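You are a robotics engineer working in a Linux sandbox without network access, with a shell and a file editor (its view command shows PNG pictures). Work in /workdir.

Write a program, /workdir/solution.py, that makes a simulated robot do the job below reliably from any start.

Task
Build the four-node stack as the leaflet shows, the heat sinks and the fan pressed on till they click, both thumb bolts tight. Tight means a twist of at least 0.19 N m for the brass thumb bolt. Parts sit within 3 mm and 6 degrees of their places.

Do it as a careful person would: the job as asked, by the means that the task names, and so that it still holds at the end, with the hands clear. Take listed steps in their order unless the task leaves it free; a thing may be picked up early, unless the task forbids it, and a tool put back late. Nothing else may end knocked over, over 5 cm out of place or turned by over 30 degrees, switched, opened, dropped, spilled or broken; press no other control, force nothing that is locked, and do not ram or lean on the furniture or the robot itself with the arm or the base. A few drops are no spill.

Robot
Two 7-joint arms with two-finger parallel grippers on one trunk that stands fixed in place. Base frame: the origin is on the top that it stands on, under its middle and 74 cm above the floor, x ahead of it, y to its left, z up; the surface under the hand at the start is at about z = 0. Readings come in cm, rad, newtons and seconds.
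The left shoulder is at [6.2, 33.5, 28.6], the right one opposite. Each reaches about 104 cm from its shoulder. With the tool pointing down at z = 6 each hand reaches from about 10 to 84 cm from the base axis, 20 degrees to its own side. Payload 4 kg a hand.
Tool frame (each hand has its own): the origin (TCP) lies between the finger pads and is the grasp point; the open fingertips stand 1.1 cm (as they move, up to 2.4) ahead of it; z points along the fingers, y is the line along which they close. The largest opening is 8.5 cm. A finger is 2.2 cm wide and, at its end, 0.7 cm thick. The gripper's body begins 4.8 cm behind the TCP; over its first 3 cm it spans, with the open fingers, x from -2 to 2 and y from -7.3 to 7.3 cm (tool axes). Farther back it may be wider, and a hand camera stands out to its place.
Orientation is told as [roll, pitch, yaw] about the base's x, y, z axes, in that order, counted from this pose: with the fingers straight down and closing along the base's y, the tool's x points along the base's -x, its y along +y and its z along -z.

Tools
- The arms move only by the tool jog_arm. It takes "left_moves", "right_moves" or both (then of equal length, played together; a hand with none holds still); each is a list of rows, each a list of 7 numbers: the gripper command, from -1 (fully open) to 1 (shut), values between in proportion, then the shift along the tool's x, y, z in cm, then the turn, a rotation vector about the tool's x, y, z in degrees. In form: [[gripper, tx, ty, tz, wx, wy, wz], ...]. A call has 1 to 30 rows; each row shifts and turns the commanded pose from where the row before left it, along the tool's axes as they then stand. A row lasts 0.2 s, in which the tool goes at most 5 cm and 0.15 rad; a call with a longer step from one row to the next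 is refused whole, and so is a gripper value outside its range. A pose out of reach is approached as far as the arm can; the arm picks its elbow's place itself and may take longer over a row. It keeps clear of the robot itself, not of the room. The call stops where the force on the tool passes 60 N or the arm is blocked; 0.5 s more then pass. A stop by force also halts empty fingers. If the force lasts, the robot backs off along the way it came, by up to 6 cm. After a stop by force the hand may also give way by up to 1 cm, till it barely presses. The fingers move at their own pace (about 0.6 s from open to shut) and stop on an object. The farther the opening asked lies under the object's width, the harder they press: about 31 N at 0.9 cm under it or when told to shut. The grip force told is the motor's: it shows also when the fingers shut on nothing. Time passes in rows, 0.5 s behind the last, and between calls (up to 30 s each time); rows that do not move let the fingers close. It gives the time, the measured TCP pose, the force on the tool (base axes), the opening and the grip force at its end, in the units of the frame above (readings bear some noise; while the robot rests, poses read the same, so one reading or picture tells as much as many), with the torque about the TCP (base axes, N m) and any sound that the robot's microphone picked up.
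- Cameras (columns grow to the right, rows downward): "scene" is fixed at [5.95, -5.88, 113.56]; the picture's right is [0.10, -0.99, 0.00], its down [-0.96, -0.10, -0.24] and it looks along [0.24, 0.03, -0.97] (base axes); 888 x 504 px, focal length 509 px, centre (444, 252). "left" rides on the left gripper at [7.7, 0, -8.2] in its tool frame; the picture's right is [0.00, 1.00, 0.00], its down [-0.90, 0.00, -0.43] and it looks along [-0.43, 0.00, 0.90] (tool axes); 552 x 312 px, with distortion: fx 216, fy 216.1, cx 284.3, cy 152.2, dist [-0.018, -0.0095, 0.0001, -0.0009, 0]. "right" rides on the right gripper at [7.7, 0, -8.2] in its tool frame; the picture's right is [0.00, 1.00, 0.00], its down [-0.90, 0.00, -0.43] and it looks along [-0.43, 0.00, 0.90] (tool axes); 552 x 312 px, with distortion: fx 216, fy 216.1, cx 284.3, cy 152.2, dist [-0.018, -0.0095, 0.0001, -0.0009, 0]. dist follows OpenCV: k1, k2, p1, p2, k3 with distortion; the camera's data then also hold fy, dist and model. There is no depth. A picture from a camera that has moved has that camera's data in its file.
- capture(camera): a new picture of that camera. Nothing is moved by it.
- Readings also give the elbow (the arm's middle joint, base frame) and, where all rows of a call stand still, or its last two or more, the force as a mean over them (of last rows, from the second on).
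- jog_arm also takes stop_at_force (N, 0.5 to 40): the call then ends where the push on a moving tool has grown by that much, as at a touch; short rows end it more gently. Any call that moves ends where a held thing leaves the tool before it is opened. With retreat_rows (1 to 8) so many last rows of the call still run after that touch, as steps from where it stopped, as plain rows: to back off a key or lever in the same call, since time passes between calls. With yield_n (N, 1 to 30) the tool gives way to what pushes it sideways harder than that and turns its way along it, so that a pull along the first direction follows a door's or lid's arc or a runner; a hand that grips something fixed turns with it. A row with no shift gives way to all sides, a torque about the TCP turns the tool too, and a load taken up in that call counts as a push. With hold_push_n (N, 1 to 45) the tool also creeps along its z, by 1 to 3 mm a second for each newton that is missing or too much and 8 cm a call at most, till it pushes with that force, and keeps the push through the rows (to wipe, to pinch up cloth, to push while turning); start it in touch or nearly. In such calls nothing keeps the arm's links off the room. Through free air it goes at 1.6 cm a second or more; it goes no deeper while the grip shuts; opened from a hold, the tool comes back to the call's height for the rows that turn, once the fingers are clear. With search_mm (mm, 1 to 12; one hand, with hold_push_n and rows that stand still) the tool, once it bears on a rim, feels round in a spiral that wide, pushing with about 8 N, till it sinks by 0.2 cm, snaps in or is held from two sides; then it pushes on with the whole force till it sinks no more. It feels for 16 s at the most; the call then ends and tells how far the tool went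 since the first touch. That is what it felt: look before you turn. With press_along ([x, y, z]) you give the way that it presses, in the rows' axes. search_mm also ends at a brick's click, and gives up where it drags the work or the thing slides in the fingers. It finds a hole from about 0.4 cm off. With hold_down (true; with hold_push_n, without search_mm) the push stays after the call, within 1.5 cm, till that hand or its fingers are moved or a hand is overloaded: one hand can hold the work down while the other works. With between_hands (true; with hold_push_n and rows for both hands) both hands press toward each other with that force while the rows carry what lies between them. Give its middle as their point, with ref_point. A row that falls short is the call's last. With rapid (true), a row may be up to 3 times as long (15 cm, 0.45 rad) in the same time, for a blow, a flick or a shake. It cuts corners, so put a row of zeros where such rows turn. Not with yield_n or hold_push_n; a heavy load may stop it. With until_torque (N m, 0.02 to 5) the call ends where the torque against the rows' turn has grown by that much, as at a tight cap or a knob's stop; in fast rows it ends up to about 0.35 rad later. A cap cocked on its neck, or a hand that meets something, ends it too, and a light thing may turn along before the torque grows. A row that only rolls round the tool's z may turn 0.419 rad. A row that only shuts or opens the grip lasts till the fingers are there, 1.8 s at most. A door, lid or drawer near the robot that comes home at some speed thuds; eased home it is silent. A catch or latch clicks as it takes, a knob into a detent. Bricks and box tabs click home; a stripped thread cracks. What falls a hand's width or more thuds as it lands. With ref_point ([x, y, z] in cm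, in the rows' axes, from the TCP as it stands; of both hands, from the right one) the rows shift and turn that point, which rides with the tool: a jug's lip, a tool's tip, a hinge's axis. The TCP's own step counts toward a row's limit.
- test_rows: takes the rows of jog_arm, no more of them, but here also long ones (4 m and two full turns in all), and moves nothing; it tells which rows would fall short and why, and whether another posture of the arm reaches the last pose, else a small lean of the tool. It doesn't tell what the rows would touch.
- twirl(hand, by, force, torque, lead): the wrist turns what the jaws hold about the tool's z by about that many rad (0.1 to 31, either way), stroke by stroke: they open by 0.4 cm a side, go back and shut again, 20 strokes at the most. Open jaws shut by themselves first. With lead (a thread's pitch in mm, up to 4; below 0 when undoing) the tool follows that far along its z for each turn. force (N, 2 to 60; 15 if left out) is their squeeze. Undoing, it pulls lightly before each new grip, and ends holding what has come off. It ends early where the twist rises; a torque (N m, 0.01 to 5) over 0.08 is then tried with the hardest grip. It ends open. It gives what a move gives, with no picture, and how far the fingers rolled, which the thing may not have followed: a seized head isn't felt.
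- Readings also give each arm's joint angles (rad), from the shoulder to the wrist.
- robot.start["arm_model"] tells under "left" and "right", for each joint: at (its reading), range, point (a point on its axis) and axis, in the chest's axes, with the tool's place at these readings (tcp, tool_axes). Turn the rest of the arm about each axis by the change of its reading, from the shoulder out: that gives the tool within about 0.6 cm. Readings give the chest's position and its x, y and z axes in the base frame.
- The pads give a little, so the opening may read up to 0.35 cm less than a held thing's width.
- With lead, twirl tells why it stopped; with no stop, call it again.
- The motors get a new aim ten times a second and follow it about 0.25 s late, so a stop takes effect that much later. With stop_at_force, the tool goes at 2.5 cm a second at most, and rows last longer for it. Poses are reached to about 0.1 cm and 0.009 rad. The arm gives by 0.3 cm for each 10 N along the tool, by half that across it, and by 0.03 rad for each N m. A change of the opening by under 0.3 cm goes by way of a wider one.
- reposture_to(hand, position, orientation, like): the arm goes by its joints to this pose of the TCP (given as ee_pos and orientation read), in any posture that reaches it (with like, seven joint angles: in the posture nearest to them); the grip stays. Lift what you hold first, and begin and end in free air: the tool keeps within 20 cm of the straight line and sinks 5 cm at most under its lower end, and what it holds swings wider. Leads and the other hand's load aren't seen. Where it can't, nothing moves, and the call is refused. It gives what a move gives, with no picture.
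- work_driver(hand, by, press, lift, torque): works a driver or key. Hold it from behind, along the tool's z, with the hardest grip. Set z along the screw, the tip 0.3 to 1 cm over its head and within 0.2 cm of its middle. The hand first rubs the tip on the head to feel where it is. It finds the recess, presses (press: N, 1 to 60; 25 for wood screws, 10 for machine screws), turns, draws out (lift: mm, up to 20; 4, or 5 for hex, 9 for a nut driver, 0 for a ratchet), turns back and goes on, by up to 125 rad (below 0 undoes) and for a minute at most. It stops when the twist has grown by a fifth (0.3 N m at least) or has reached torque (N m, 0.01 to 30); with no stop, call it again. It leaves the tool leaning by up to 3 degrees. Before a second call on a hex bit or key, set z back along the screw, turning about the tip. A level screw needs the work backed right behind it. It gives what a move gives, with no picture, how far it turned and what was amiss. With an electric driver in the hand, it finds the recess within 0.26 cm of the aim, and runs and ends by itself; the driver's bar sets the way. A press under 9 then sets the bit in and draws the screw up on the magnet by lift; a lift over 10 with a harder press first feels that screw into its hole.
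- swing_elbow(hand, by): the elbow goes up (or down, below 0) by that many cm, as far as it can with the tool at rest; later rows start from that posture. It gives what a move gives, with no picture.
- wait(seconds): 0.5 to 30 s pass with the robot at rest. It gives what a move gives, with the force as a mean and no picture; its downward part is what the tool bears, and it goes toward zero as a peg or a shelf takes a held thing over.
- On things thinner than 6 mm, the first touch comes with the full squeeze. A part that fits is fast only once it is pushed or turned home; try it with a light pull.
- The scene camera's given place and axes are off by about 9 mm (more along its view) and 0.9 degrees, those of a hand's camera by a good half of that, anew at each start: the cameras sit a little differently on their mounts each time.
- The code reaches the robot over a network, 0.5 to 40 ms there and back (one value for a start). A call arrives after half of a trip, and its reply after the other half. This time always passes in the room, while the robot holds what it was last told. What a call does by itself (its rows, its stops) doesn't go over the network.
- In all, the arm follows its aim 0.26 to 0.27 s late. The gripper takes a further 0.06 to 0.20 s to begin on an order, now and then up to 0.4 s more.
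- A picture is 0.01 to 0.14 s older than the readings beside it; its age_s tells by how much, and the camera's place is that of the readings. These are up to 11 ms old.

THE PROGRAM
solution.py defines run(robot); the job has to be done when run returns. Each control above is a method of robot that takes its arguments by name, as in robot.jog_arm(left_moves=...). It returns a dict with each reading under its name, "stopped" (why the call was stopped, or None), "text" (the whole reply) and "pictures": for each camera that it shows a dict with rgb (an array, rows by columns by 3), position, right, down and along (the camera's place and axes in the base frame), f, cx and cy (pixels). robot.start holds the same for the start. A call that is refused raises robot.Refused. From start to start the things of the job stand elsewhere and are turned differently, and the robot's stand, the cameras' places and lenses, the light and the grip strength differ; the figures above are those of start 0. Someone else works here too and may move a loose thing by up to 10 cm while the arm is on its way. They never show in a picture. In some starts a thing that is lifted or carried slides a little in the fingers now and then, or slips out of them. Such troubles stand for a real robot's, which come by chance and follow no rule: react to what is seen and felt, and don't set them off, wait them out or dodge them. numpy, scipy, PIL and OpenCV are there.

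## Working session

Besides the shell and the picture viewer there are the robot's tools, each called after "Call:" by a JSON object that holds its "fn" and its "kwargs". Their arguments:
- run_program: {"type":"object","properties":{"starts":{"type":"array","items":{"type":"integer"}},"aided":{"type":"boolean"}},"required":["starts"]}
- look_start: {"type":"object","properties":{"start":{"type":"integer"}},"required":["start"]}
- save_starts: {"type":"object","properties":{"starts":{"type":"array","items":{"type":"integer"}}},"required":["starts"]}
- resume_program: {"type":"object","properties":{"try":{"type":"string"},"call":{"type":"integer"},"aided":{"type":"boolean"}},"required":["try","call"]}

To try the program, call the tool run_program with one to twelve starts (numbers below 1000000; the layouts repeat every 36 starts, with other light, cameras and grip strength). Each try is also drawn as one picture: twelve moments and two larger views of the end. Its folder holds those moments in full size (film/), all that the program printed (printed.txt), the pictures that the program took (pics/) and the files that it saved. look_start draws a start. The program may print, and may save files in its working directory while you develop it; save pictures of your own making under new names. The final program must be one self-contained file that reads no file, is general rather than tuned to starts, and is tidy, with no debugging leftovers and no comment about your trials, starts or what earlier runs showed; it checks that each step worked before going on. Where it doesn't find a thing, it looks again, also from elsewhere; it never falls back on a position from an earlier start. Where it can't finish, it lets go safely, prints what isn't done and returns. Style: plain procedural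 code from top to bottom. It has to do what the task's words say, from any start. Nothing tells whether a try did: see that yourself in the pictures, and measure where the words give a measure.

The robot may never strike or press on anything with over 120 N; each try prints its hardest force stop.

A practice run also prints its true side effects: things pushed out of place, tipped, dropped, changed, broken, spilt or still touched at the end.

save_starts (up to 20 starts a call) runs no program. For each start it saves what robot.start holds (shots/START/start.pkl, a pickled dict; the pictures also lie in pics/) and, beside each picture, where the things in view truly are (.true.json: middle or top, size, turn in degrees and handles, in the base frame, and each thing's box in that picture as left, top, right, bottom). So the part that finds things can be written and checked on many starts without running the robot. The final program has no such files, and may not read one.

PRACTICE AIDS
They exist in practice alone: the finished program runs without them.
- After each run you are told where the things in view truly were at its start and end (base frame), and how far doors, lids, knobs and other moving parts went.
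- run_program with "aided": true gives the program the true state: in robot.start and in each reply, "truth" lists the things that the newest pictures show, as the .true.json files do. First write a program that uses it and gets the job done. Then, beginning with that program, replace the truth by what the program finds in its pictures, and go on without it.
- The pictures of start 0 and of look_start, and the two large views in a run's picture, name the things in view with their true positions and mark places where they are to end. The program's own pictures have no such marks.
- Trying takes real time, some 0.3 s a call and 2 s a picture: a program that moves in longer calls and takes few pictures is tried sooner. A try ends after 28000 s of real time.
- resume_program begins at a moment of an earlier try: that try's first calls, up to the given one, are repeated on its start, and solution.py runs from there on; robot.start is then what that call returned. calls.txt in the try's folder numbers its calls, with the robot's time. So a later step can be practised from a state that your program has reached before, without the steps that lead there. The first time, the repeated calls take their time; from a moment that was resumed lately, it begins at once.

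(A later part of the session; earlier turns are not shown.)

```bash
cd /workdir && cat src/30_arm.py src/55_search.py
```

```text
# ---------------------------------------------------------------- the arms

def call(name, **arguments):
    """Runs a control of the robot and keeps its readings."""
    STATE["reply"] = getattr(STATE["robot"], name)(**arguments)
    return STATE["reply"]


def reading(hand, name):
    return np.array(STATE["reply"][f"{hand}_{name}"], float)


def stopped_by(cause):
    return cause in (STATE["reply"].get("stopped") or "")


def tool_pose(hand):
    rotation = Rotation.from_euler("xyz", reading(hand, "orientation")).as_matrix()
    return pose_of(reading(hand, "ee_pos"), rotation @ TOOL_DOWN)


def other(hand):
    return HANDS[hand == "left"]


def learn_arm(hand):
    """Turns the given arm model back to its zero posture, in which the arm points straight up."""
    start = STATE["robot"].start
    model = start["arm_model"][hand]
    points, axes = np.array(model["point"] + [model["tcp"]]), unit(np.array(model["axis"]))
    tool = np.array(model["tool_axes"]).T
    for i in range(6, -1, -1):
        back = Rotation.from_rotvec(-axes[i] * model["at"][i]).as_matrix()
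        points[i + 1:] = points[i] + (points[i + 1:] - points[i]) @ back.T
        axes[i + 1:] = axes[i + 1:] @ back.T
        tool = back @ tool
    ARMS[hand] = {"points": points + start["chest position"], "signs": np.sign(axes.sum(axis=1)),
                  "tool": np.round(tool), "limits": np.array(model["range"])[:, 1], "aim": tool_pose(hand),
                  "grip": -1.0, "load": None, "mount": np.eye(4), "offsets": []}


def link_poses(hand, joints):
    """Poses of the seven links and of the tool, for each row of joint angles."""
    arm = ARMS[hand]
    angles = np.reshape(joints, (-1, 7)) * arm["signs"]
    poses = np.tile(np.eye(4), (len(angles), 8, 1, 1))
    rotation, position = np.eye(3), arm["points"][0]
    for i in range(7):
        rotation = rotation @ turns(1 if i % 2 else 2, angles[:, i])
        poses[:, i, :3, :3], poses[:, i, :3, 3] = rotation, position
        position = position + rotation @ (arm["points"][i + 1] - arm["points"][i])
    poses[:, 7, :3, :3], poses[:, 7, :3, 3] = rotation @ arm["tool"], position
    return poses


def solve_joints(hand, poses, swing):
    """Joint angles for each tool pose with the third joint at `swing`, and whether they are usable."""
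    arm = ARMS[hand]
    points, poses = arm["points"], np.reshape(poses, (-1, 4, 4))
    upper, fore = points[3, 2] - points[1, 2], points[5, 2] - points[3, 2]
    out, back = points[2, 1] - points[0, 1], points[5, 1] - points[2, 1]
    wrist = poses[:, :3, 3] - poses[:, :3, 2] * (points[7, 2] - points[5, 2]) - [*points[0, :2], points[1, 2]]
    third = np.full(len(poses), float(swing))
    a, b = 2 * upper * fore, 2 * out * fore * np.sin(swing)
    rest = (wrist ** 2).sum(axis=1) - upper ** 2 - fore ** 2 - out ** 2 - back ** 2 - 2 * out * back * np.cos(swing)
    fourth = np.arctan2(b, a) + np.arccos(np.clip(rest / np.hypot(a, b), -1, 1))
    local = np.c_[fore * np.sin(fourth), back + 0 * fourth, fore * np.cos(fourth)] @ turns(2, swing).T + [0, out, upper]
    ahead = np.sqrt(np.maximum(wrist[:, 0] ** 2 + wrist[:, 1] ** 2 - local[:, 1] ** 2, 0))
    first = np.arctan2(wrist[:, 1], wrist[:, 0]) - np.arctan2(local[:, 1], ahead)
    second = np.arctan2(ahead, wrist[:, 2]) - np.arctan2(local[:, 0], local[:, 2])
    forearm = turns(2, first) @ turns(1, second) @ turns(2, third) @ turns(1, fourth)
    bend = forearm.transpose(0, 2, 1) @ poses[:, :3, :3] @ arm["tool"].T
    side = np.where(abs(np.arctan2(bend[:, 1, 2], bend[:, 0, 2])) < 2.3, 1, -1)
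    joints = np.c_[first, second, third, fourth, np.arctan2(side * bend[:, 1, 2], side * bend[:, 0, 2]),
                   side * np.arccos(np.clip(bend[:, 2, 2], -1, 1)),
                   np.arctan2(side * bend[:, 2, 1], -side * bend[:, 2, 0])] * arm["signs"]
    usable = (abs(joints) < arm["limits"] - [0.3, 0.2, 0.2, 0.05, 0.2, 0.06, 0.15]).all(axis=1)
    return joints, usable & (fourth > 0.35) & (ahead > 8) & (abs(joints[:, 5]) > 0.2)


def finger_reach(opening):
    """How far the fingertips stand ahead of the TCP at this opening."""
    return np.sqrt(5.75 ** 2 - (opening / 2 - 0.55) ** 2) - 3.32


def finger_solids(narrow, wide):
    """The room that the two fingers take between two openings, in the tool frame."""
    tip = max(finger_reach(narrow), finger_reach(wide))
    boxes = [[-1.1, narrow / 2, tip - 1.4, 1.1, wide / 2 + 0.8, tip],
             [-1.1, narrow / 2, tip - 3.7, 1.1, wide / 2 + 1.05, tip - 1.4]]
    return np.vstack([solids_of(boxes), solids_of(boxes, turn(2, 180))])


def bar(start, end, half):
    """A link of a finger between two pivots (y, z), `half` cm thick to either side."""
    dy, dz = np.subtract(end, start)
    pose = shift(0, *start) @ turn(0, np.degrees(np.arctan2(dz, dy)))
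    return solids_of([[0.3 - half, -0.3, -0.4, half - 0.3, np.hypot(dy, dz) + 0.3, 0.4]], pose, 0.35)


def gripper_solids(opening):
    """The palm and the links that carry the fingers, in the tool frame."""
    tip, side, crank = finger_reach(opening), opening / 2, 0.7 - 0.095 * opening
    knuckle = (3.06 + 3.17 * np.cos(crank), 3.17 * np.sin(crank) - 8.35)
    heel, root = (side + 2.57, tip - 5.1), (side + 0.75, tip - 4.45)
    links = np.vstack([bar((3.06, -8.35), knuckle, 1.45), bar(knuckle, heel, 1.45), bar(heel, root, 1.45),
                       bar((1.32, -7.75), root, 2)])
    return np.vstack([links, placed(links, turn(2, 180))[0], solids_of([[-2.1, -4.3, -10.5, 2.1, 4.3, -6.3]])])


def hand_solids(opening):
    """The gripper without its fingers, with cameras and wrist, in the tool frame."""
    boxes = [[-5.8, -2, -12, -3, 2, -8.3], [6.4, -2.1, -11.5, 10, 2.1, -8.0], [3, -1, -12.6, 7, 1, -10.2],
             [3, -4.6, -17, 7.7, 4.6, -13.6]]
    return np.vstack([gripper_solids(opening), solids_of(boxes), solids_of([[0, 0, -31, 0, 0, -11.5]], radius=3.9)])


def link_solids(poses):
    """Upper arm, elbow, forearm and wrist as capsules, for each set of link poses."""
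    capsules = ((2, [0, 0, -3, 0, 0, 21], 5.5), (3, [0, -3, 0, 0, 3, 0], 4.8),
                (4, [0, 0, -21, 0, 0, 6], 4.8), (5, [0, -2.5, 0, 0, 2.5, 0], 3.9))
    return np.hstack([placed(solids_of([box], radius=radius), poses[:, link]) for link, box, radius in capsules])


def robot_solids(hand, with_other=True):
    """What this arm has to avoid of the robot: the columns, the mast and the other arm."""
    solids = [solids_of([[-10, -4.5, 0, 5, 4.5, 13]]), solids_of([[-9, 0, 0, -1, 0, 100]], radius=2.5)]
    for arm in ARMS.values():
        x, y, top = *arm["points"][0, :2], arm["points"][1, 2]
        solids += [solids_of([[x, y, 0, x, y, top]], radius=4.8), solids_of([[x, y, top - 4, x, y, top]], radius=7)]
    if with_other:
        poses = link_poses(other(hand), reading(other(hand), "joint angles"))
        tool = np.vstack([hand_solids(8.5), finger_solids(0, 8.5)])
        solids += [link_solids(poses)[0], placed(tool, poses[:, 7])[0]]
    solids = np.vstack(solids)
    solids[:, 15] += 1.0
    return solids


def wall_solids():
    """The two walls, and the room that other jobs may take farther along the bench."""
    side, back = STATE["side wall"], STATE["back wall"]
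    return solids_of([[-60, side - 30, -9, 120, side, 150], [back, -150, -9, back + 30, 150, 150],
                      [44, side + 100, -9, 120, 150, 30], [16, side + 100, -9, 120, 150, 12]])


def bench_solids(top=0.0):
    return solids_of([[-9, -150, -9, 120, 150, top]])


def thing_solids(things, shape="hull"):
    return np.vstack([np.zeros((0, 16))] + [placed(MODELS[t["kind"]][shape], t["pose"])[0] for t in things])


def standing(*apart):
    """The things that no hand holds, apart from those named."""
    apart += tuple(arm["load"] for arm in ARMS.values())
    return [thing for thing in THINGS if not any(thing is one for one in apart)]


def travel_clearance(hand, joints, with_other=True):
    """The free space around the arm, its hand and its load, for each row of joint angles."""
    load, opening = ARMS[hand]["load"], float(reading(hand, "opening"))
    tool = [hand_solids(opening), finger_solids(opening, opening)]
    if load:
        tool.append(placed(MODELS[load["kind"]]["hull"], load["in hand"])[0])
    poses = link_poses(hand, joints)
    links = link_solids(poses)
    links[..., 15] += 0.5
    room = np.vstack([wall_solids(), bench_solids(), thing_solids(standing()), robot_solids(hand, with_other)])
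    return clearance(np.hstack([links, placed(np.vstack(tool), poses[:, 7])]), room)


def postures(hand, *lines):
    """For lists of tool poses, postures that reach all of a line with the links clear, and which exist."""
    room = np.vstack([wall_solids(), robot_solids(hand, False),
                      thing_solids([thing for thing in THINGS if "leaflet" in thing["kind"]])])
    lines = np.reshape(lines, (len(lines), -1, 4, 4))
    best, found = np.zeros(lines.shape[:2] + (7,)), np.zeros(lines.shape[1], bool)
    for swing in (0, 0.3, -0.3, 0.6, -0.6):
        wanted = np.flatnonzero(~found)
        joints, usable = map(np.array, zip(*[solve_joints(hand, poses[wanted], swing) for poses in lines]))
        good = usable.all(axis=0) & (abs(joints - joints[0]).max(axis=(0, 2)) < 0.9)
        for row in joints:
            good[good] = clearance(link_solids(link_poses(hand, row[good])), room) > 1.2
        best[:, wanted[good]] = joints[:, good]
        found[wanted[good]] = True
    return best, found


def sweep(hand, start, end):
    """Postures along a move by the joints, about 2 cm apart at the hand."""
    ends = link_poses(hand, [start, end])[:, 7]
    count = 3 + int(distance(*ends) / 2 + abs(end - start).max() * 7)
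    return np.linspace(start, end, count)


def find_route(hand, start, goal, spare, margin):
    """The shortest chain of joint moves, through raised and `spare` random postures, that keeps a margin; or None."""
    ends = link_poses(hand, [start, goal])[:, 7]
    nodes = [start, goal]
    for joints, pose in zip((start, goal), ends):
        raised = [shift(0, 0, rise) @ pose for rise in (3, 7, 12, 18, 26)]
        raised += [pose @ shift(0, 0, -back) for back in (6, 14)]
        for _ in range(spare):
            away = shift(*RANDOM.uniform([-18, -18, 0], [12, 18, 28]))
            raised.append(away @ pose @ nudge(np.r_[0, 0, 0, RANDOM.normal(0, [0.2, 0.2, 0.7])]))
        found, usable = solve_joints(hand, raised, joints[2] * ARMS[hand]["signs"][2])
        nodes += list(found[usable])
    nodes += [np.r_[node[:6], roll] for node in nodes[:16] for roll in (start[6], goal[6])]
    nodes = np.array(nodes)
    free = travel_clearance(hand, nodes)
    keep = np.r_[True, True, free[2:] > min(1.5, free[:2].min())]
    nodes, free = nodes[keep], np.minimum(free[keep] - 0.25, margin)
    change = abs(nodes[:, None] - nodes)
    cost = change.max(axis=2) + 0.3 * change[..., :6].sum(axis=2) + 0.3
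    checked = set()
    for _ in range(60 + 10 * spare):
        before = dijkstra(cost, indices=0, return_predecessors=True)[1]
        if before[1] < 0:
            break
        route = [1]
        while route[0]:
            route.insert(0, before[route[0]])
        for a, b in zip(route, route[1:]):
            if (a, b) not in checked:
                checked.add((a, b))
                path = sweep(hand, nodes[a], nodes[b])
                steps = np.arange(len(path))
                needed = np.minimum(np.minimum(free[a] + 0.1 * steps, free[b] + 0.1 * steps[::-1]), margin)
                if (travel_clearance(hand, path) < needed).any():
                    cost[a, b] = cost[b, a] = np.inf
                    break
        else:
            return nodes[route]
    return None


def reposture(hand, start, end):
    """One move by the joints, in halves where the tool would stray from a straight line; tells whether it arrived."""
    path = link_poses(hand, sweep(hand, start, end))[:, 7]
    points = path[:, :3, 3]
    bulge = np.linalg.norm(points - np.linspace(points[0], points[-1], len(points)), axis=1).max()
    if bulge < 10 and points[:, 2].min() > points[[0, -1], 2].min() - 3:
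        orientation = Rotation.from_matrix(path[-1, :3, :3] @ TOOL_DOWN).as_euler("xyz")
        try:
            reply = call("reposture_to", hand=hand, position=points[-1].tolist(), orientation=orientation.tolist(),
                         like=end.tolist())
            arrived = not (reply["stopped"] or load_lost(hand)) and distance(tool_pose(hand), path[-1]) < 1
            ARMS[hand]["aim"] = path[-1] if arrived else tool_pose(hand)
            return arrived
        except STATE["robot"].Refused:
            if abs(end - start).max() < 0.15:
                return move_line(hand, path[-1])
    return reposture(hand, start, (start + end) / 2) and reposture(hand, (start + end) / 2, end)


def follow_route(hand, goal):
    """Moves the arm to a posture around everything known; tells whether it got there."""
    for spare, margin in ((0, 1.8), (12, 1.8), (12, 0.9), (40, 0.3)):
        start = reading(hand, "joint angles")
        if abs(goal - start).max() < 0.01:
            return True
        route = find_route(hand, start, goal, spare, margin)
        if route is None:
            continue
        for last, onward in zip(route, route[1:]):
            if not reposture(hand, last, onward):
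                break
        else:
            return True
        if load_lost(hand):
            break
        if stopped_by("force") or stopped_by("blocked"):
            reposture(hand, reading(hand, "joint angles"), last)
            break
    return False


def parked(hand):
    return tool_pose(hand)[2, 3] > 55


def park(hand):
    """Folds an arm up above its own column, turned away from the work as far as the wall allows."""
    if parked(hand):
        return
    outward = 1 if hand == "left" else -1
    roll = reading(hand, "joint angles")[6]
    options = np.array([[outward * bearing * ARMS[hand]["signs"][0], -0.25, 0, 1.05, 0, 1.9, last]
                        for last in (roll, 0) for bearing in (0.3, 0, -0.2)])
    follow_route(hand, options[np.argmax(travel_clearance(hand, options))])


def travel(hand, goal):
    park(other(hand))
    return follow_route(hand, goal)


def jog(hand, rows, **options):
    rows = [[ARMS[hand]["grip"], *map(float, row)] for row in rows]
    return call("jog_arm", **{f"{hand}_moves": rows}, **options)


def move_line(hand, goal, pace=2.0, **options):
    """Moves the tool straight to a pose, `pace` cm a row; tells whether it went all the way."""
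    arm = ARMS[hand]
    start, step = arm["aim"], step_between(arm["aim"], goal)
    count = int(np.clip(np.ceil(max(np.linalg.norm(step[:3]), 25 * np.linalg.norm(step[3:])) / pace), 1, 30))
    rows = [np.r_[Rotation.from_rotvec(-step[3:] * i / count).apply(step[:3]), np.degrees(step[3:])] / count
            for i in range(count)]
    reply = jog(hand, rows, **options)
    short = bool(reply["stopped"]) or "out of reach" in reply["text"]
    done = step_between(start, tool_pose(hand))[:3] @ step[:3] / max(step[:3] @ step[:3], 1e-9)
< truncated lines 317-452 >
...try: -entry[0]):
        if score > 0.08 and has_room(kind, pose): LOG("found" if len(of_kind(kind)) < number else "  spare", kind, round(score, 2), DESC(pose))  #DEV
        if len(of_kind(kind)) < number and score > max(sure_score(kind) - 0.12, 0.09) and has_room(kind, pose):
            THINGS.append({"kind": kind, "pose": pose, "seated": False, "sure": trusted and score > sure_score(kind),
                           "tumbled": not trusted or pose[2, 2] < 0.8})
            THINGS[-1]["score"] = score  #DEV


def discover(kind, number, views, field):
    accept(kind, number, findings(kind, views, field))


def mark_clutter(field):
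    """Whatever is coloured and not a known thing belongs to another job and is kept clear of."""
    kinds = [BEARINGS + PAINTS.index(paint) for paint in ("blue", "green", "red", "wood", "brass")]
    odd = (field["maps"][kinds, 2].sum(axis=0) > 170) & ~footprints(field, THINGS, 1.0)
    rows, columns = np.array(odd.shape) // 12
    share = odd[:rows * 12, :columns * 12].reshape(rows, 12, columns, 12).mean(axis=(1, 3))
    for i, j in np.argwhere(share > 0.2):
        x, y, _ = field["low"] + CELL * [12 * i + 5.5, 12 * j + 5.5, 0]
        if STATE["side wall"] + 65 < y < STATE["side wall"] + 100 and 5 < x < STATE["back wall"] - 20:
            THINGS.append({"kind": "clutter", "pose": shift(x, y, 0), "seated": False})


def paper_signs(views, plane, along):
    """For each place along a sloping plane: how clearly white paper begins there, ends there, and is printed on."""
    points = apply(plane, np.stack(np.meshgrid(0, along, np.arange(1, 22, 0.4), indexing="ij"), axis=-1)[0])
    sums, weights = 0, 25
    for view in views:
        pixels = project(view, points)
        white = np.log(sample(view["rgb"].min(axis=2), pixels) + 10.0)
        seen = cv2.erode(sample(open_pixels(view), pixels, cv2.INTER_NEAREST), np.ones((21, 1)), borderValue=0)
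        around = cv2.dilate(white, np.ones((15, 1)))
        signs = [np.roll(white, -2 * way, axis=0) - np.roll(around, 9 * way, axis=0) for way in (1, -1)]
        sums, weights = sums + (seen * np.clip(signs + [around - white], -0.1, 0.25)).sum(axis=2), weights + seen.sum(axis=1)
    return sums / weights


def find_leaflets(views):
    """Two leaflets lean side by side in front of the back wall: finds them by their print and their white margins."""
    along, half = STATE["side wall"] + np.arange(0, 140, 0.25), int(MODELS["leaflet"]["hull"][0, 13] / 0.25)
    planes = [shift(STATE["back wall"] - away, 0, 0.55) for away in np.arange(16, 25, 0.5)]
    begins, ends, printed = np.stack([paper_signs(views, plane @ turn(1, 30), along) for plane in planes], axis=1)
    merits = begins[:, :-2 * half] + cv2.dilate(ends, np.ones((9, 1)))[:, 2 * half:]
    merits += 3 * cv2.blur(printed, (2 * half, 1))[:, half:-half]
    for _ in range(2):
        i, j = np.unravel_index(merits.argmax(), merits.shape)
        _d = abs(np.arange(merits.shape[1]) - j); _s = merits.max(), merits[:, (_d > 16) & (_d < 168)].max()  #DEV
        merits[:, max(j - 2 * half, 0):j + 2 * half] = -1
        tries = [(planes[i] @ shift(0, along[j], 0) @ turn(2, yaw) @ shift(0, 0.25 * half, 0) @ turn(1, 30),
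                  np.array([0.3, 0.1, 0.1, 1e-5, 0.01, 0.01])) for yaw in range(-4, 5)]
        THINGS.append({"kind": "leaflet", "pose": ranked("leaflet", tries, views, thing_solids([]))[0][1], "seated": False})
        THINGS[-1]["score"] = _s; LOG("found leaflet", np.array(_s), DESC(THINGS[-1]["pose"]))  #DEV
    for view in views:
        del view["open"]


def bench_evidence(views, height=2.8):
    return evidence(views, [-4, STATE["side wall"], 0], [STATE["back wall"], STATE["side wall"] + 100, height])


def take_stock(views):
    """Finds the leaflets, the fixtures and all parts in the pictures of a survey."""
    back, side = STATE["back wall"], STATE["side wall"]
    find_leaflets(views)
    field = bench_evidence(views, 4.4)
    for kind in (*DECKS, "roof", "fan", "base"):
        discover(kind, 1, views, field)
    calibrate_by_parts([thing for thing in THINGS if thing["kind"] != "leaflet"], views)
    for kind, number in (("mat", 1), ("rack", 1), ("board", 4)):
        discover(kind, number, views, field)
    mark_clutter(field)
    discover("bolt", 2, views, evidence(views, [20, side, 13.8], [back, side + 40, 15.0]))
    field["maps"] = field["maps"][..., :int(78 / CELL[1])]
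    for kind, number in (("holder", 1), ("heat sink", 4), ("drive", 4)):
        field["maps"][:, :, footprints(field, THINGS, 0.3)] = 0
        discover(kind, number, views, field)


def first_survey():
    """Surveys the bench from high up and well away from its back, where tall things may stand."""
    views = [make_view(hand, STATE["robot"].start["pictures"][hand]) for hand in HANDS]
    find_walls(views)
    side, STATE["back wall"] = STATE["side wall"], 68
    MODELS["unseen"] = {"hull": solids_of([[44, side, 0, 80, side + 130, 16], [57, side + 19, 0, 80, side + 130, 27]])}
    THINGS.append({"kind": "unseen", "pose": np.eye(4)})
    views += survey(bench_spots())
    THINGS.clear()
    for hand in HANDS:
        calibrate_by_features(hand, views)
    find_walls(views)
    take_stock(views)


def look_around(point, count, ranges=(24, 30, 37), unlike=(), facing=(0, 0, 1)):
    """Pictures of a point from several sides, by the arm that is at work if it stands well to it."""
    def awkwardness(hand):
        reach = np.linalg.norm(point[:2] - ARMS[hand]["points"][0, :2])
        return max(reach - 62, 0) + max(16 - reach, 0) + 3 * parked(hand)
    hand, views = min(HANDS, key=awkwardness), []
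    for _ in range(count):
        views += filter(None, [look_at(hand, point, ranges, [*unlike, *views], 0.5, facing)])
    return views


def forget(thing):
    THINGS[:] = [one for one in THINGS if one is not thing]


def shift_thing(thing, pose):
    """Gives a thing a new pose; if it is part of the stack, the whole stack follows it."""
    change = pose @ inverse(thing["pose"])
    for one in STACK if thing["seated"] else [thing]:
        one["pose"] = change @ one["pose"]


def support_factor(kind, pose, solids):
    """1 for a pose in which a thing lies flat on the bench or is propped up by others, less for one that it can't keep."""
    own, centre = MODELS[kind]["solids"], shift(*middle(kind, pose))
    gap, height = [clearance(placed(own, pose), under)[0] for under in (solids, bench_solids())]
    falls = RANDOM.normal([0, 0, -0.4, 0, 0, 0], [0.15, 0.15, 0, 0.12, 0.12, 0.12], (60, 6))
    lower = [centre @ nudge(fall) @ inverse(centre) @ pose for fall in falls]
    held_up = clearance(placed(own, lower), np.vstack([solids, bench_solids()]), 0.1).max() < 0
    return (height > -0.25) * (1 if held_up and (gap < 0.3 or abs(pose[2, :3]).max() > 0.99) else 0.55)


def search(kind, views, spot, reach, guesses=()):
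    """Scores and poses, the best first, of a part that may lie any way up within `reach` of a spot."""
    first, last = np.array([[-4, STATE["side wall"]], [STATE["back wall"], STATE["side wall"] + 99]])
    low, high = np.clip(spot[:2] - reach, first, last - 5), np.clip(spot[:2] + reach, first + 5, last)
    bottom, top = (13.8, 15.0) if kind == "bolt" else (0, 4.4)
    field, screens = evidence(views, [*low, bottom], [*high, top]), thing_solids(standing(), "solids")
    if kind in SMALL_PARTS:
        field["maps"][:, :, footprints(field, standing(), 0.3)] = 0
    tries = [(pose, spread) for pose in guesses for spread in (RESTING, LOOSE)]
    tries += fallen_tries(kind, views, [*low, 0], [*high, 3.6], screens)
    if STACK and np.linalg.norm(spot[:2] - STACK[0]["pose"][:2, 3]) < reach + 6:
        plate = top_plate()["pose"][:3, 3]
        tries += fallen_tries(kind, views, plate - [10, 10, 0], plate + [10, 10, 3.6], screens)
        if [kind] == ORDER[len(STACK) - 1:len(STACK)]:
            tries += [(seat_pose(kind), RESTING)] + [(seat_pose(kind) @ shift(0, 0, z), LOOSE) for z in (0.3, 0.6, 0.9)]
    found = findings(kind, views, field)
    found += [(score * support_factor(kind, pose, screens), pose)
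              for score, pose in ranked(kind, tries, views, screens) if score > 0.05]
    return sorted((entry for entry in found if has_room(kind, entry[1])), key=lambda entry: -entry[0])


def refresh(views, spot, reach):
    """Follows the known things near a spot that the pictures show to have been shifted or turned."""
    for thing in [top_plate() for _ in STACK[:1]] + standing(*STACK, *of_kind("leaflet"), *of_kind("clutter")):
        kind, before = thing["kind"], thing["pose"]
        hull = placed(MODELS[kind]["hull"], before)[0, -1]
        showing = nearest_views(views, hull[:3], 6)
        if len(showing) < 3 or np.linalg.norm(hull[:2] - spot[:2]) > reach:
            continue
        forget(thing)
        screens = thing_solids(standing(*STACK * thing["seated"]), "solids")
        score, pose = ranked(kind, [(before, RESTING)], showing, screens)[0]
        if score < (0.08 if kind in SMALL_PARTS else 1.3 * sure_score(kind)):
            wide, top = 10 + np.linalg.norm(hull[12:15]), hull[2] + extents(hull)[2]
            field = evidence(showing, [*hull[:2] - wide, max(top - 3.4, 0)], [*hull[:2] + wide, top + 0.3])
            poses = proposals(kind, field, [shift(*-hull[:2], 0) @ before], range(-80, 81, 4), 4, screens[:0])
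            for better, moved in ranked(kind, [(one, RESTING) for one in poses], showing, screens)[:1]:
                score, pose = (better, moved) if better > 1.3 * score else (score, pose)
        THINGS.append(thing)
        if score > (0.9 if kind in SMALL_PARTS else 0.6) * sure_score(kind) and not same_pose(kind, pose, before, 0.25, 3):
            LOG("NOTE moved", kind, round(score, 2), DESC(before), DESC(pose))  #DEV
            shift_thing(thing, pose)


def look_under(pose):
    """Searches the place from which a thing was lifted for small parts that are still missing."""
    missing = [kind for kind in SMALL_PARTS if sum(thing["sure"] for thing in of_kind(kind)) < ORDER.count(kind)]
    views = look_around(pose[:3, 3], 3 * bool(missing))
    for kind in missing:
        found = [entry for entry in search(kind, views, pose[:3, 3], 8) if entry[0] > 0.85 * sure_score(kind)]
        accept(kind, len(of_kind(kind)) + 2, found, trusted=False)


def fin_signs(pose, views, screens):
    """Above zero if a heat sink's top shows the stripes of its fins, below zero if it is seen to be smooth."""
    points, across, stripes = apply(pose, SINK_TOP), SINK_TOP[0, :, 1], []
    window = np.hanning(len(across)) / np.hanning(len(across)).sum()
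    for view in views:
        pixels, ahead = project(view, points), (camera_pose(view)[:3, 3] - points[0, 0]) @ pose[:3, 2] > 0
        if ahead and np.linalg.norm(pixels[0, 0] - pixels[0, -1]) > 14 and in_sight(view, points[7], screens).all():
            brightness = sample(view["rgb"].astype(np.float32), pixels).mean(axis=(0, 2))
            stripes.append(abs(window * (brightness - window @ brightness) @ np.exp(2j * np.pi * across / FIN_PITCH)))
    LOG("fins", np.array(stripes))  #DEV
    return max(stripes, default=0.35) - 0.35


def label_signs(pose, views, screens):
    """Above zero if the two dark gaps between the words of a drive's label lie as they do when it stands upright."""
    x, line = DRIVE_SIDE[:, 0], abs(DRIVE_SIDE[:, 2] - 1.1) < 0.25
    pattern = line * sum(side * np.exp(-((x + side * gap) / 0.13) ** 2) for gap in (-0.47, 0.83) for side in (-1, 1))
    sides = drive_sides(pose, views, screens)
    return sum(weight * (values @ pattern) for values, seen, weight in sides if seen[line].all()) / 600


def right_way_up(kind, pose):
    """A heat sink or a drive has the same outline upside down: gives the pose that close pictures bear out."""
    normal, signs = (pose[:3, 1], label_signs) if kind == "drive" else (pose[:3, 2], fin_signs)
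    views, screens = [], thing_solids(standing(), "solids")
    for facing in (normal, -normal):
        views += look_around(middle(kind, pose), 1, (17, 20, 24, 30), views, facing if facing[2] > -0.6 else -facing)
    closer = fit(kind, pose, views, screens, RESTING / 3, rounds=(6, 1))[0]
    flip = shift(0, 0, 2 * MODELS[kind]["hull"][0, 2]) @ turn(1, 180)
    LOG("way up", kind, signs(closer, views, screens), signs(closer @ flip, views, screens))  #DEV
    return pose @ flip if signs(closer @ flip, views, screens) > signs(closer, views, screens) + 0.15 else pose


def spot_of(kind, pose):
    """Where to look for a thing that was let go of in this pose."""
    x, y, z = middle(kind, pose)
    floor = top_plate()["pose"][2, 3] if STACK and np.linalg.norm([x, y] - STACK[0]["pose"][:2, 3]) < 8 else 0
    return np.array([x, y, 10 if kind == "bolt" and pose[2, 3] < 1 and z > 10 else min(z, floor + 1.5)])


def find_again(thing):
    """Searches around a thing's last known pose, then farther out, then close by the best find; tells if it was found."""
    forget(thing)
    kind, guesses, views = thing["kind"], [thing["pose"]], []
    for guess, reach, ranges in ((0, 13, (24, 30, 37)), (0, 27, (34, 40, 28)), (-1, 8, (20, 24, 30, 37))):
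        spot = spot_of(kind, guesses[guess])
        views += look_around(spot, 3, ranges)
        refresh(views, spot, reach + 5)
        score, pose = (search(kind, views, spot, reach, guesses) + [(0, guesses[0])])[0]
        LOG("found again", kind, reach, round(score, 2), DESC(pose), middle(kind, pose))  #DEV
        guesses.append(pose)
        if thing["sure"] and same_pose(kind, pose, guesses[0], 0.7, 10):
            score *= 1.7
        if score > sure_score(kind) and np.linalg.norm(spot_of(kind, pose) - spot) < 11:
            break
    if score < 0.7 * sure_score(kind):
        return False
    thing["tumbled"] |= pose[2, 2] < 0.8
    thing.update(pose=right_way_up(kind, pose) if kind in SMALL_PARTS and thing["tumbled"] else pose, sure=True)
    THINGS.append(thing)
    return True


def top_plate():
    return next(thing for thing in STACK[::-1] if thing["kind"] in (*DECKS, "base", "roof"))


def find_stack():
    spot = top_plate()["pose"][:3, 3]
    refresh(look_around(spot, 3), spot, 20)


def search_bench(kind):
    """Surveys the whole bench anew and, if a thing of a kind may be missing, looks closely at the best finds."""
    views, centre, tried = survey(bench_spots(5.0)), np.array([35, STATE["side wall"] + 45, 0]), []
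    refresh(views, centre, 60)
    if sum(thing["seated"] or not thing["tumbled"] for thing in of_kind(kind)) >= max(ORDER.count(kind), 1):
        return
    for score, pose in search(kind, views, centre, 45):
        if score > 0.07 and len(tried) < 3 and not alike(tried, pose, 5, 180).any():
            tried.append(pose)
            LOG("NOTE candidate", kind, round(score, 2), DESC(pose))  #DEV
            if find_again({"kind": kind, "pose": pose, "seated": False, "sure": False, "tumbled": True}):
                return
```

```bash
cd /workdir && sed -n 310,331p src/30_arm.py && sed -n 1,125p src/55_search.py
```

```text
    start, step = arm["aim"], step_between(arm["aim"], goal)
    count = int(np.clip(np.ceil(max(np.linalg.norm(step[:3]), 25 * np.linalg.norm(step[3:])) / pace), 1, 30))
    rows = [np.r_[Rotation.from_rotvec(-step[3:] * i / count).apply(step[:3]), np.degrees(step[3:])] / count
            for i in range(count)]
    reply = jog(hand, rows, **options)
    short = bool(reply["stopped"]) or "out of reach" in reply["text"]
    done = step_between(start, tool_pose(hand))[:3] @ step[:3] / max(step[:3] @ step[:3], 1e-9)
    arm["aim"] = start @ nudge(step * np.clip(done, 0, 1)) if short else goal
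    if "now the measured one" in reply["text"]:
        arm["aim"] = tool_pose(hand)
    return not short


def set_opening(hand, opening):
    ARMS[hand]["grip"] = float(np.clip(1 - opening / 4.25, -1, 1))
    jog(hand, np.zeros((1, 6)))
    return float(reading(hand, "opening"))


def load_lost(hand):
    """Whether fingers that should hold a thing are closer together than any part is wide."""
    return bool(ARMS[hand]["load"]) and reading(hand, "opening") < 0.7


def laid(kind, rotation):
    """The pose in which a turned thing just touches the bench, with its middle over the origin."""
    solids = placed(MODELS[kind]["hull" if kind == "bolt" else "solids"], rotation)[0]
    return shift(*-middle(kind, rotation)[:2], (extents(solids)[:, 2] - solids[:, 2]).max()) @ rotation


def yaws_of(kind, period=None):
    return spaced(0, period or MODELS[kind]["period"], min(np.degrees(0.5 / np.hypot(*MODELS[kind]["hull"][0, 12:14])), 15))


def footprints(field, things, margin):
    """Which cells of the evidence lie under these things."""
    mask = np.zeros(field["maps"].shape[2:], np.uint8)
    signs = np.array(np.meshgrid([-1, 1], [-1, 1], [-1, 1])).reshape(3, 8).T
    for solid in thing_solids(things):
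        corners = solid[:3] + (signs * (solid[12:15] + margin)) @ axes_of(solid).T
        cv2.fillConvexPoly(mask, cv2.convexHull(np.round((corners - field["low"]) / CELL)[:, [1, 0]].astype(np.int32)), 1)
    return mask > 0


def tilted_proposals(kind, views, spot, rest, yaws, screens):
    """Poses near a spot and up to 1.6 cm above it in which a thing leans on others."""
    rests = [shift(0, 0, spot[2]) @ laid(kind, turn(2, way) @ turn(0, tilt) @ turn(2, -way) @ rest)
             for tilt, ways in ((0, 1), (13, 8), (27, 12)) for way in np.arange(ways) * 360 / ways]
    reach = np.linalg.norm(MODELS[kind]["hull"][0, 12:15]) + 2.4
    near = evidence(nearest_views(views, spot, 8), spot - [reach, reach, 0], spot + [reach, reach, 0.65 * reach])
    return proposals(kind, near, rests, yaws, 6, screens, rises=5)


def board_proposals(views, field, screens, others):
    """Boards often lean on other things, so each green patch is searched over tilts and heights as well."""
    green = field["maps"][BEARINGS + PAINTS.index("green"), :7].mean(axis=0)
    green[footprints(field, [thing for thing in others if thing["kind"] in ("green deck", "board")], 0.5)] = 0
    green = cv2.GaussianBlur(green, (0, 0), 7, borderType=cv2.BORDER_CONSTANT)
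    peaks = np.argwhere((green == cv2.dilate(green, np.ones((25, 25)))) & (green > 15))
    spots = [field["low"] + CELL * [*cell, 0] for cell in peaks[np.argsort(-green[tuple(peaks.T)])[:6]]]
    return sum((tilted_proposals("board", views, spot, np.eye(4), range(0, 360, 10), screens) for spot in spots), [])


def ranked(kind, tries, views, screens):
    """Fits each trial pose within its spread; gives scores and poses, the best first. What hardly shows counts less."""
    found = []
    for pose, spread in tries:
        showing = nearest_views(views, middle(kind, pose), 6)
        pose, score = fit(kind, pose, showing, screens, spread, rounds=(30, 10, 1))
        shares = sorted(exposure(kind, pose, view, screens) for view in showing)
        if spread is LOOSE:
            score *= 0.85 if kind in SMALL_PARTS else 0.95
        found.append((score * min(sum(shares[-3:]) / 1.7, len(shares) / 3, 1), pose))
    return sorted(found, key=lambda entry: -entry[0])


def fallen_tries(kind, views, low, high, screens):
    """Trial poses, each with its spread, for a thing that lies any way up with its lowest point within a box."""
    field = evidence(views, low, np.add(high, [0, 0, 3.6]))
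    sides = {"drive": [(0, 0), (0, 50), (0, -50), (0, 90)], "heat sink": [(0, 0), (0, 90), (1, 90)],
             "fan": [(0, 0), (0, 90), (0, 180)], "bolt": [(0, 86)], "board": [(0, 0), (1, 191)]}.get(kind, [(0, 0), (0, 180)])
    tries = []
    for rest in (shift(0, 0, low[2]) @ laid(kind, turn(*side)) for side in sides):
        yaws = yaws_of(kind, 180 if kind in SMALL_PARTS else 360)
        tries += [(pose, RESTING) for pose in proposals(kind, field, [rest], yaws, 4, screens)]
        for pose in proposals(kind, field, [rest], yaws, 3, screens, rises=int((high[2] - low[2]) / CELL[2]) + 1):
            hull = placed(MODELS[kind]["hull"], pose)[0]
            spot = np.r_[hull[-1, :2], max((hull[:, 2] - extents(hull)[:, 2]).min() - 1.2, 0)]
            leaning = tilted_proposals(kind, views, spot, pose_of([0, 0, 0], pose[:3, :3]), range(-15, 20, 5), screens)
            tries += [(one, LOOSE) for one in [pose] + leaning]
    return tries


def findings(kind, views, field):
    """Scores and poses at which things of a kind may lie within the evidence, the best first."""
    others = standing()
    screens, flat = thing_solids(others, "solids"), [np.eye(4)]
    if kind == "bolt":
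        poses = proposals(kind, field, [shift(0, 0, HOLDER_FLOOR)], [0], 10, screens)
        tries = [(pose, np.array([0.3, 0.3, 0.1, 0.01, 0.01, 1e-5])) for pose in poses]
    elif kind == "holder":
        feet = [thing["pose"][:3, 3] * [1, 1, 0] for thing in others if thing["kind"] == "bolt"]
        tries = [(shift(*(a + b) / 2) @ turn(2, np.degrees(np.arctan2(*(b - a)[1::-1]))), RESTING)
                 for a, b in zip(feet, feet[1:])]
    elif kind == "board":
        poses = board_proposals(views, field, screens, others)
        tries = [(pose, LOOSE) for pose in poses] + [(pose, RESTING) for pose in poses if pose[2, 3] < 0.1]
    else:
        count = {"drive": 45, "heat sink": 16}.get(kind, 5)
        poses = proposals(kind, field, flat, yaws_of(kind), count, screens)
        if kind in ("base", "roof"):
            poses += [pose @ turn(2, yaw) for pose in poses for yaw in (90, 180, 270)]
        if kind == "drive":
            poses += [pose @ shift(0, y, 0) for pose in poses for y in (-0.9, 0.9)]
            poses += proposals(kind, field, [laid(kind, turn(0, 90))], yaws_of(kind), 6, screens)
            poses += [thing["pose"] @ shift(0, y, 0.5) for thing in others if thing["kind"] == "rack" for y in RACK_SLOTS]
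        tries = [(pose, RESTING) for pose in poses]
    return ranked(kind, tries, views, screens)


def of_kind(kind):
    return [thing for thing in THINGS if thing["kind"] == kind]


def sure_score(kind):
    """From this score on, a fit is taken for the thing itself and not for something that resembles it."""
    return {"fan": 0.3, "heat sink": 0.27, "board": 0.17, "bolt": 0.17}.get(kind, 0.21)


def has_room(kind, pose):
    """Whether a thing could lie in this pose beside all those that are known."""
    known = of_kind(kind)
    if any(distance(pose, one["pose"]) < 1 for one in known) or overlaps(kind, pose, thing_solids(known), 0.3):
        return False
    if kind in ORDER and pose[1, 3] > STATE["side wall"] + 92:
        return False
    depth = {"drive": 0.2, "heat sink": 0.35, "board": 0.35, "bolt": 9, "holder": 9}.get(kind, 0.68)
    return not overlaps(kind, pose, thing_solids(standing(), "solids"), depth)


def accept(kind, number, found, trusted=True):
    """Adds the best findings of a kind to the known things, until there are `number` of them."""
    for score, pose in sorted(found, key=lambda entry: -entry[0]):
        if score > 0.08 and has_room(kind, pose): LOG("found" if len(of_kind(kind)) < number else "  spare", kind, round(score, 2), DESC(pose))  #DEV
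        if len(of_kind(kind)) < number and score > max(sure_score(kind) - 0.12, 0.09) and has_room(kind, pose):
            THINGS.append({"kind": kind, "pose": pose, "seated": False, "sure": trusted and score > sure_score(kind),
                           "tumbled": not trusted or pose[2, 2] < 0.8})
```

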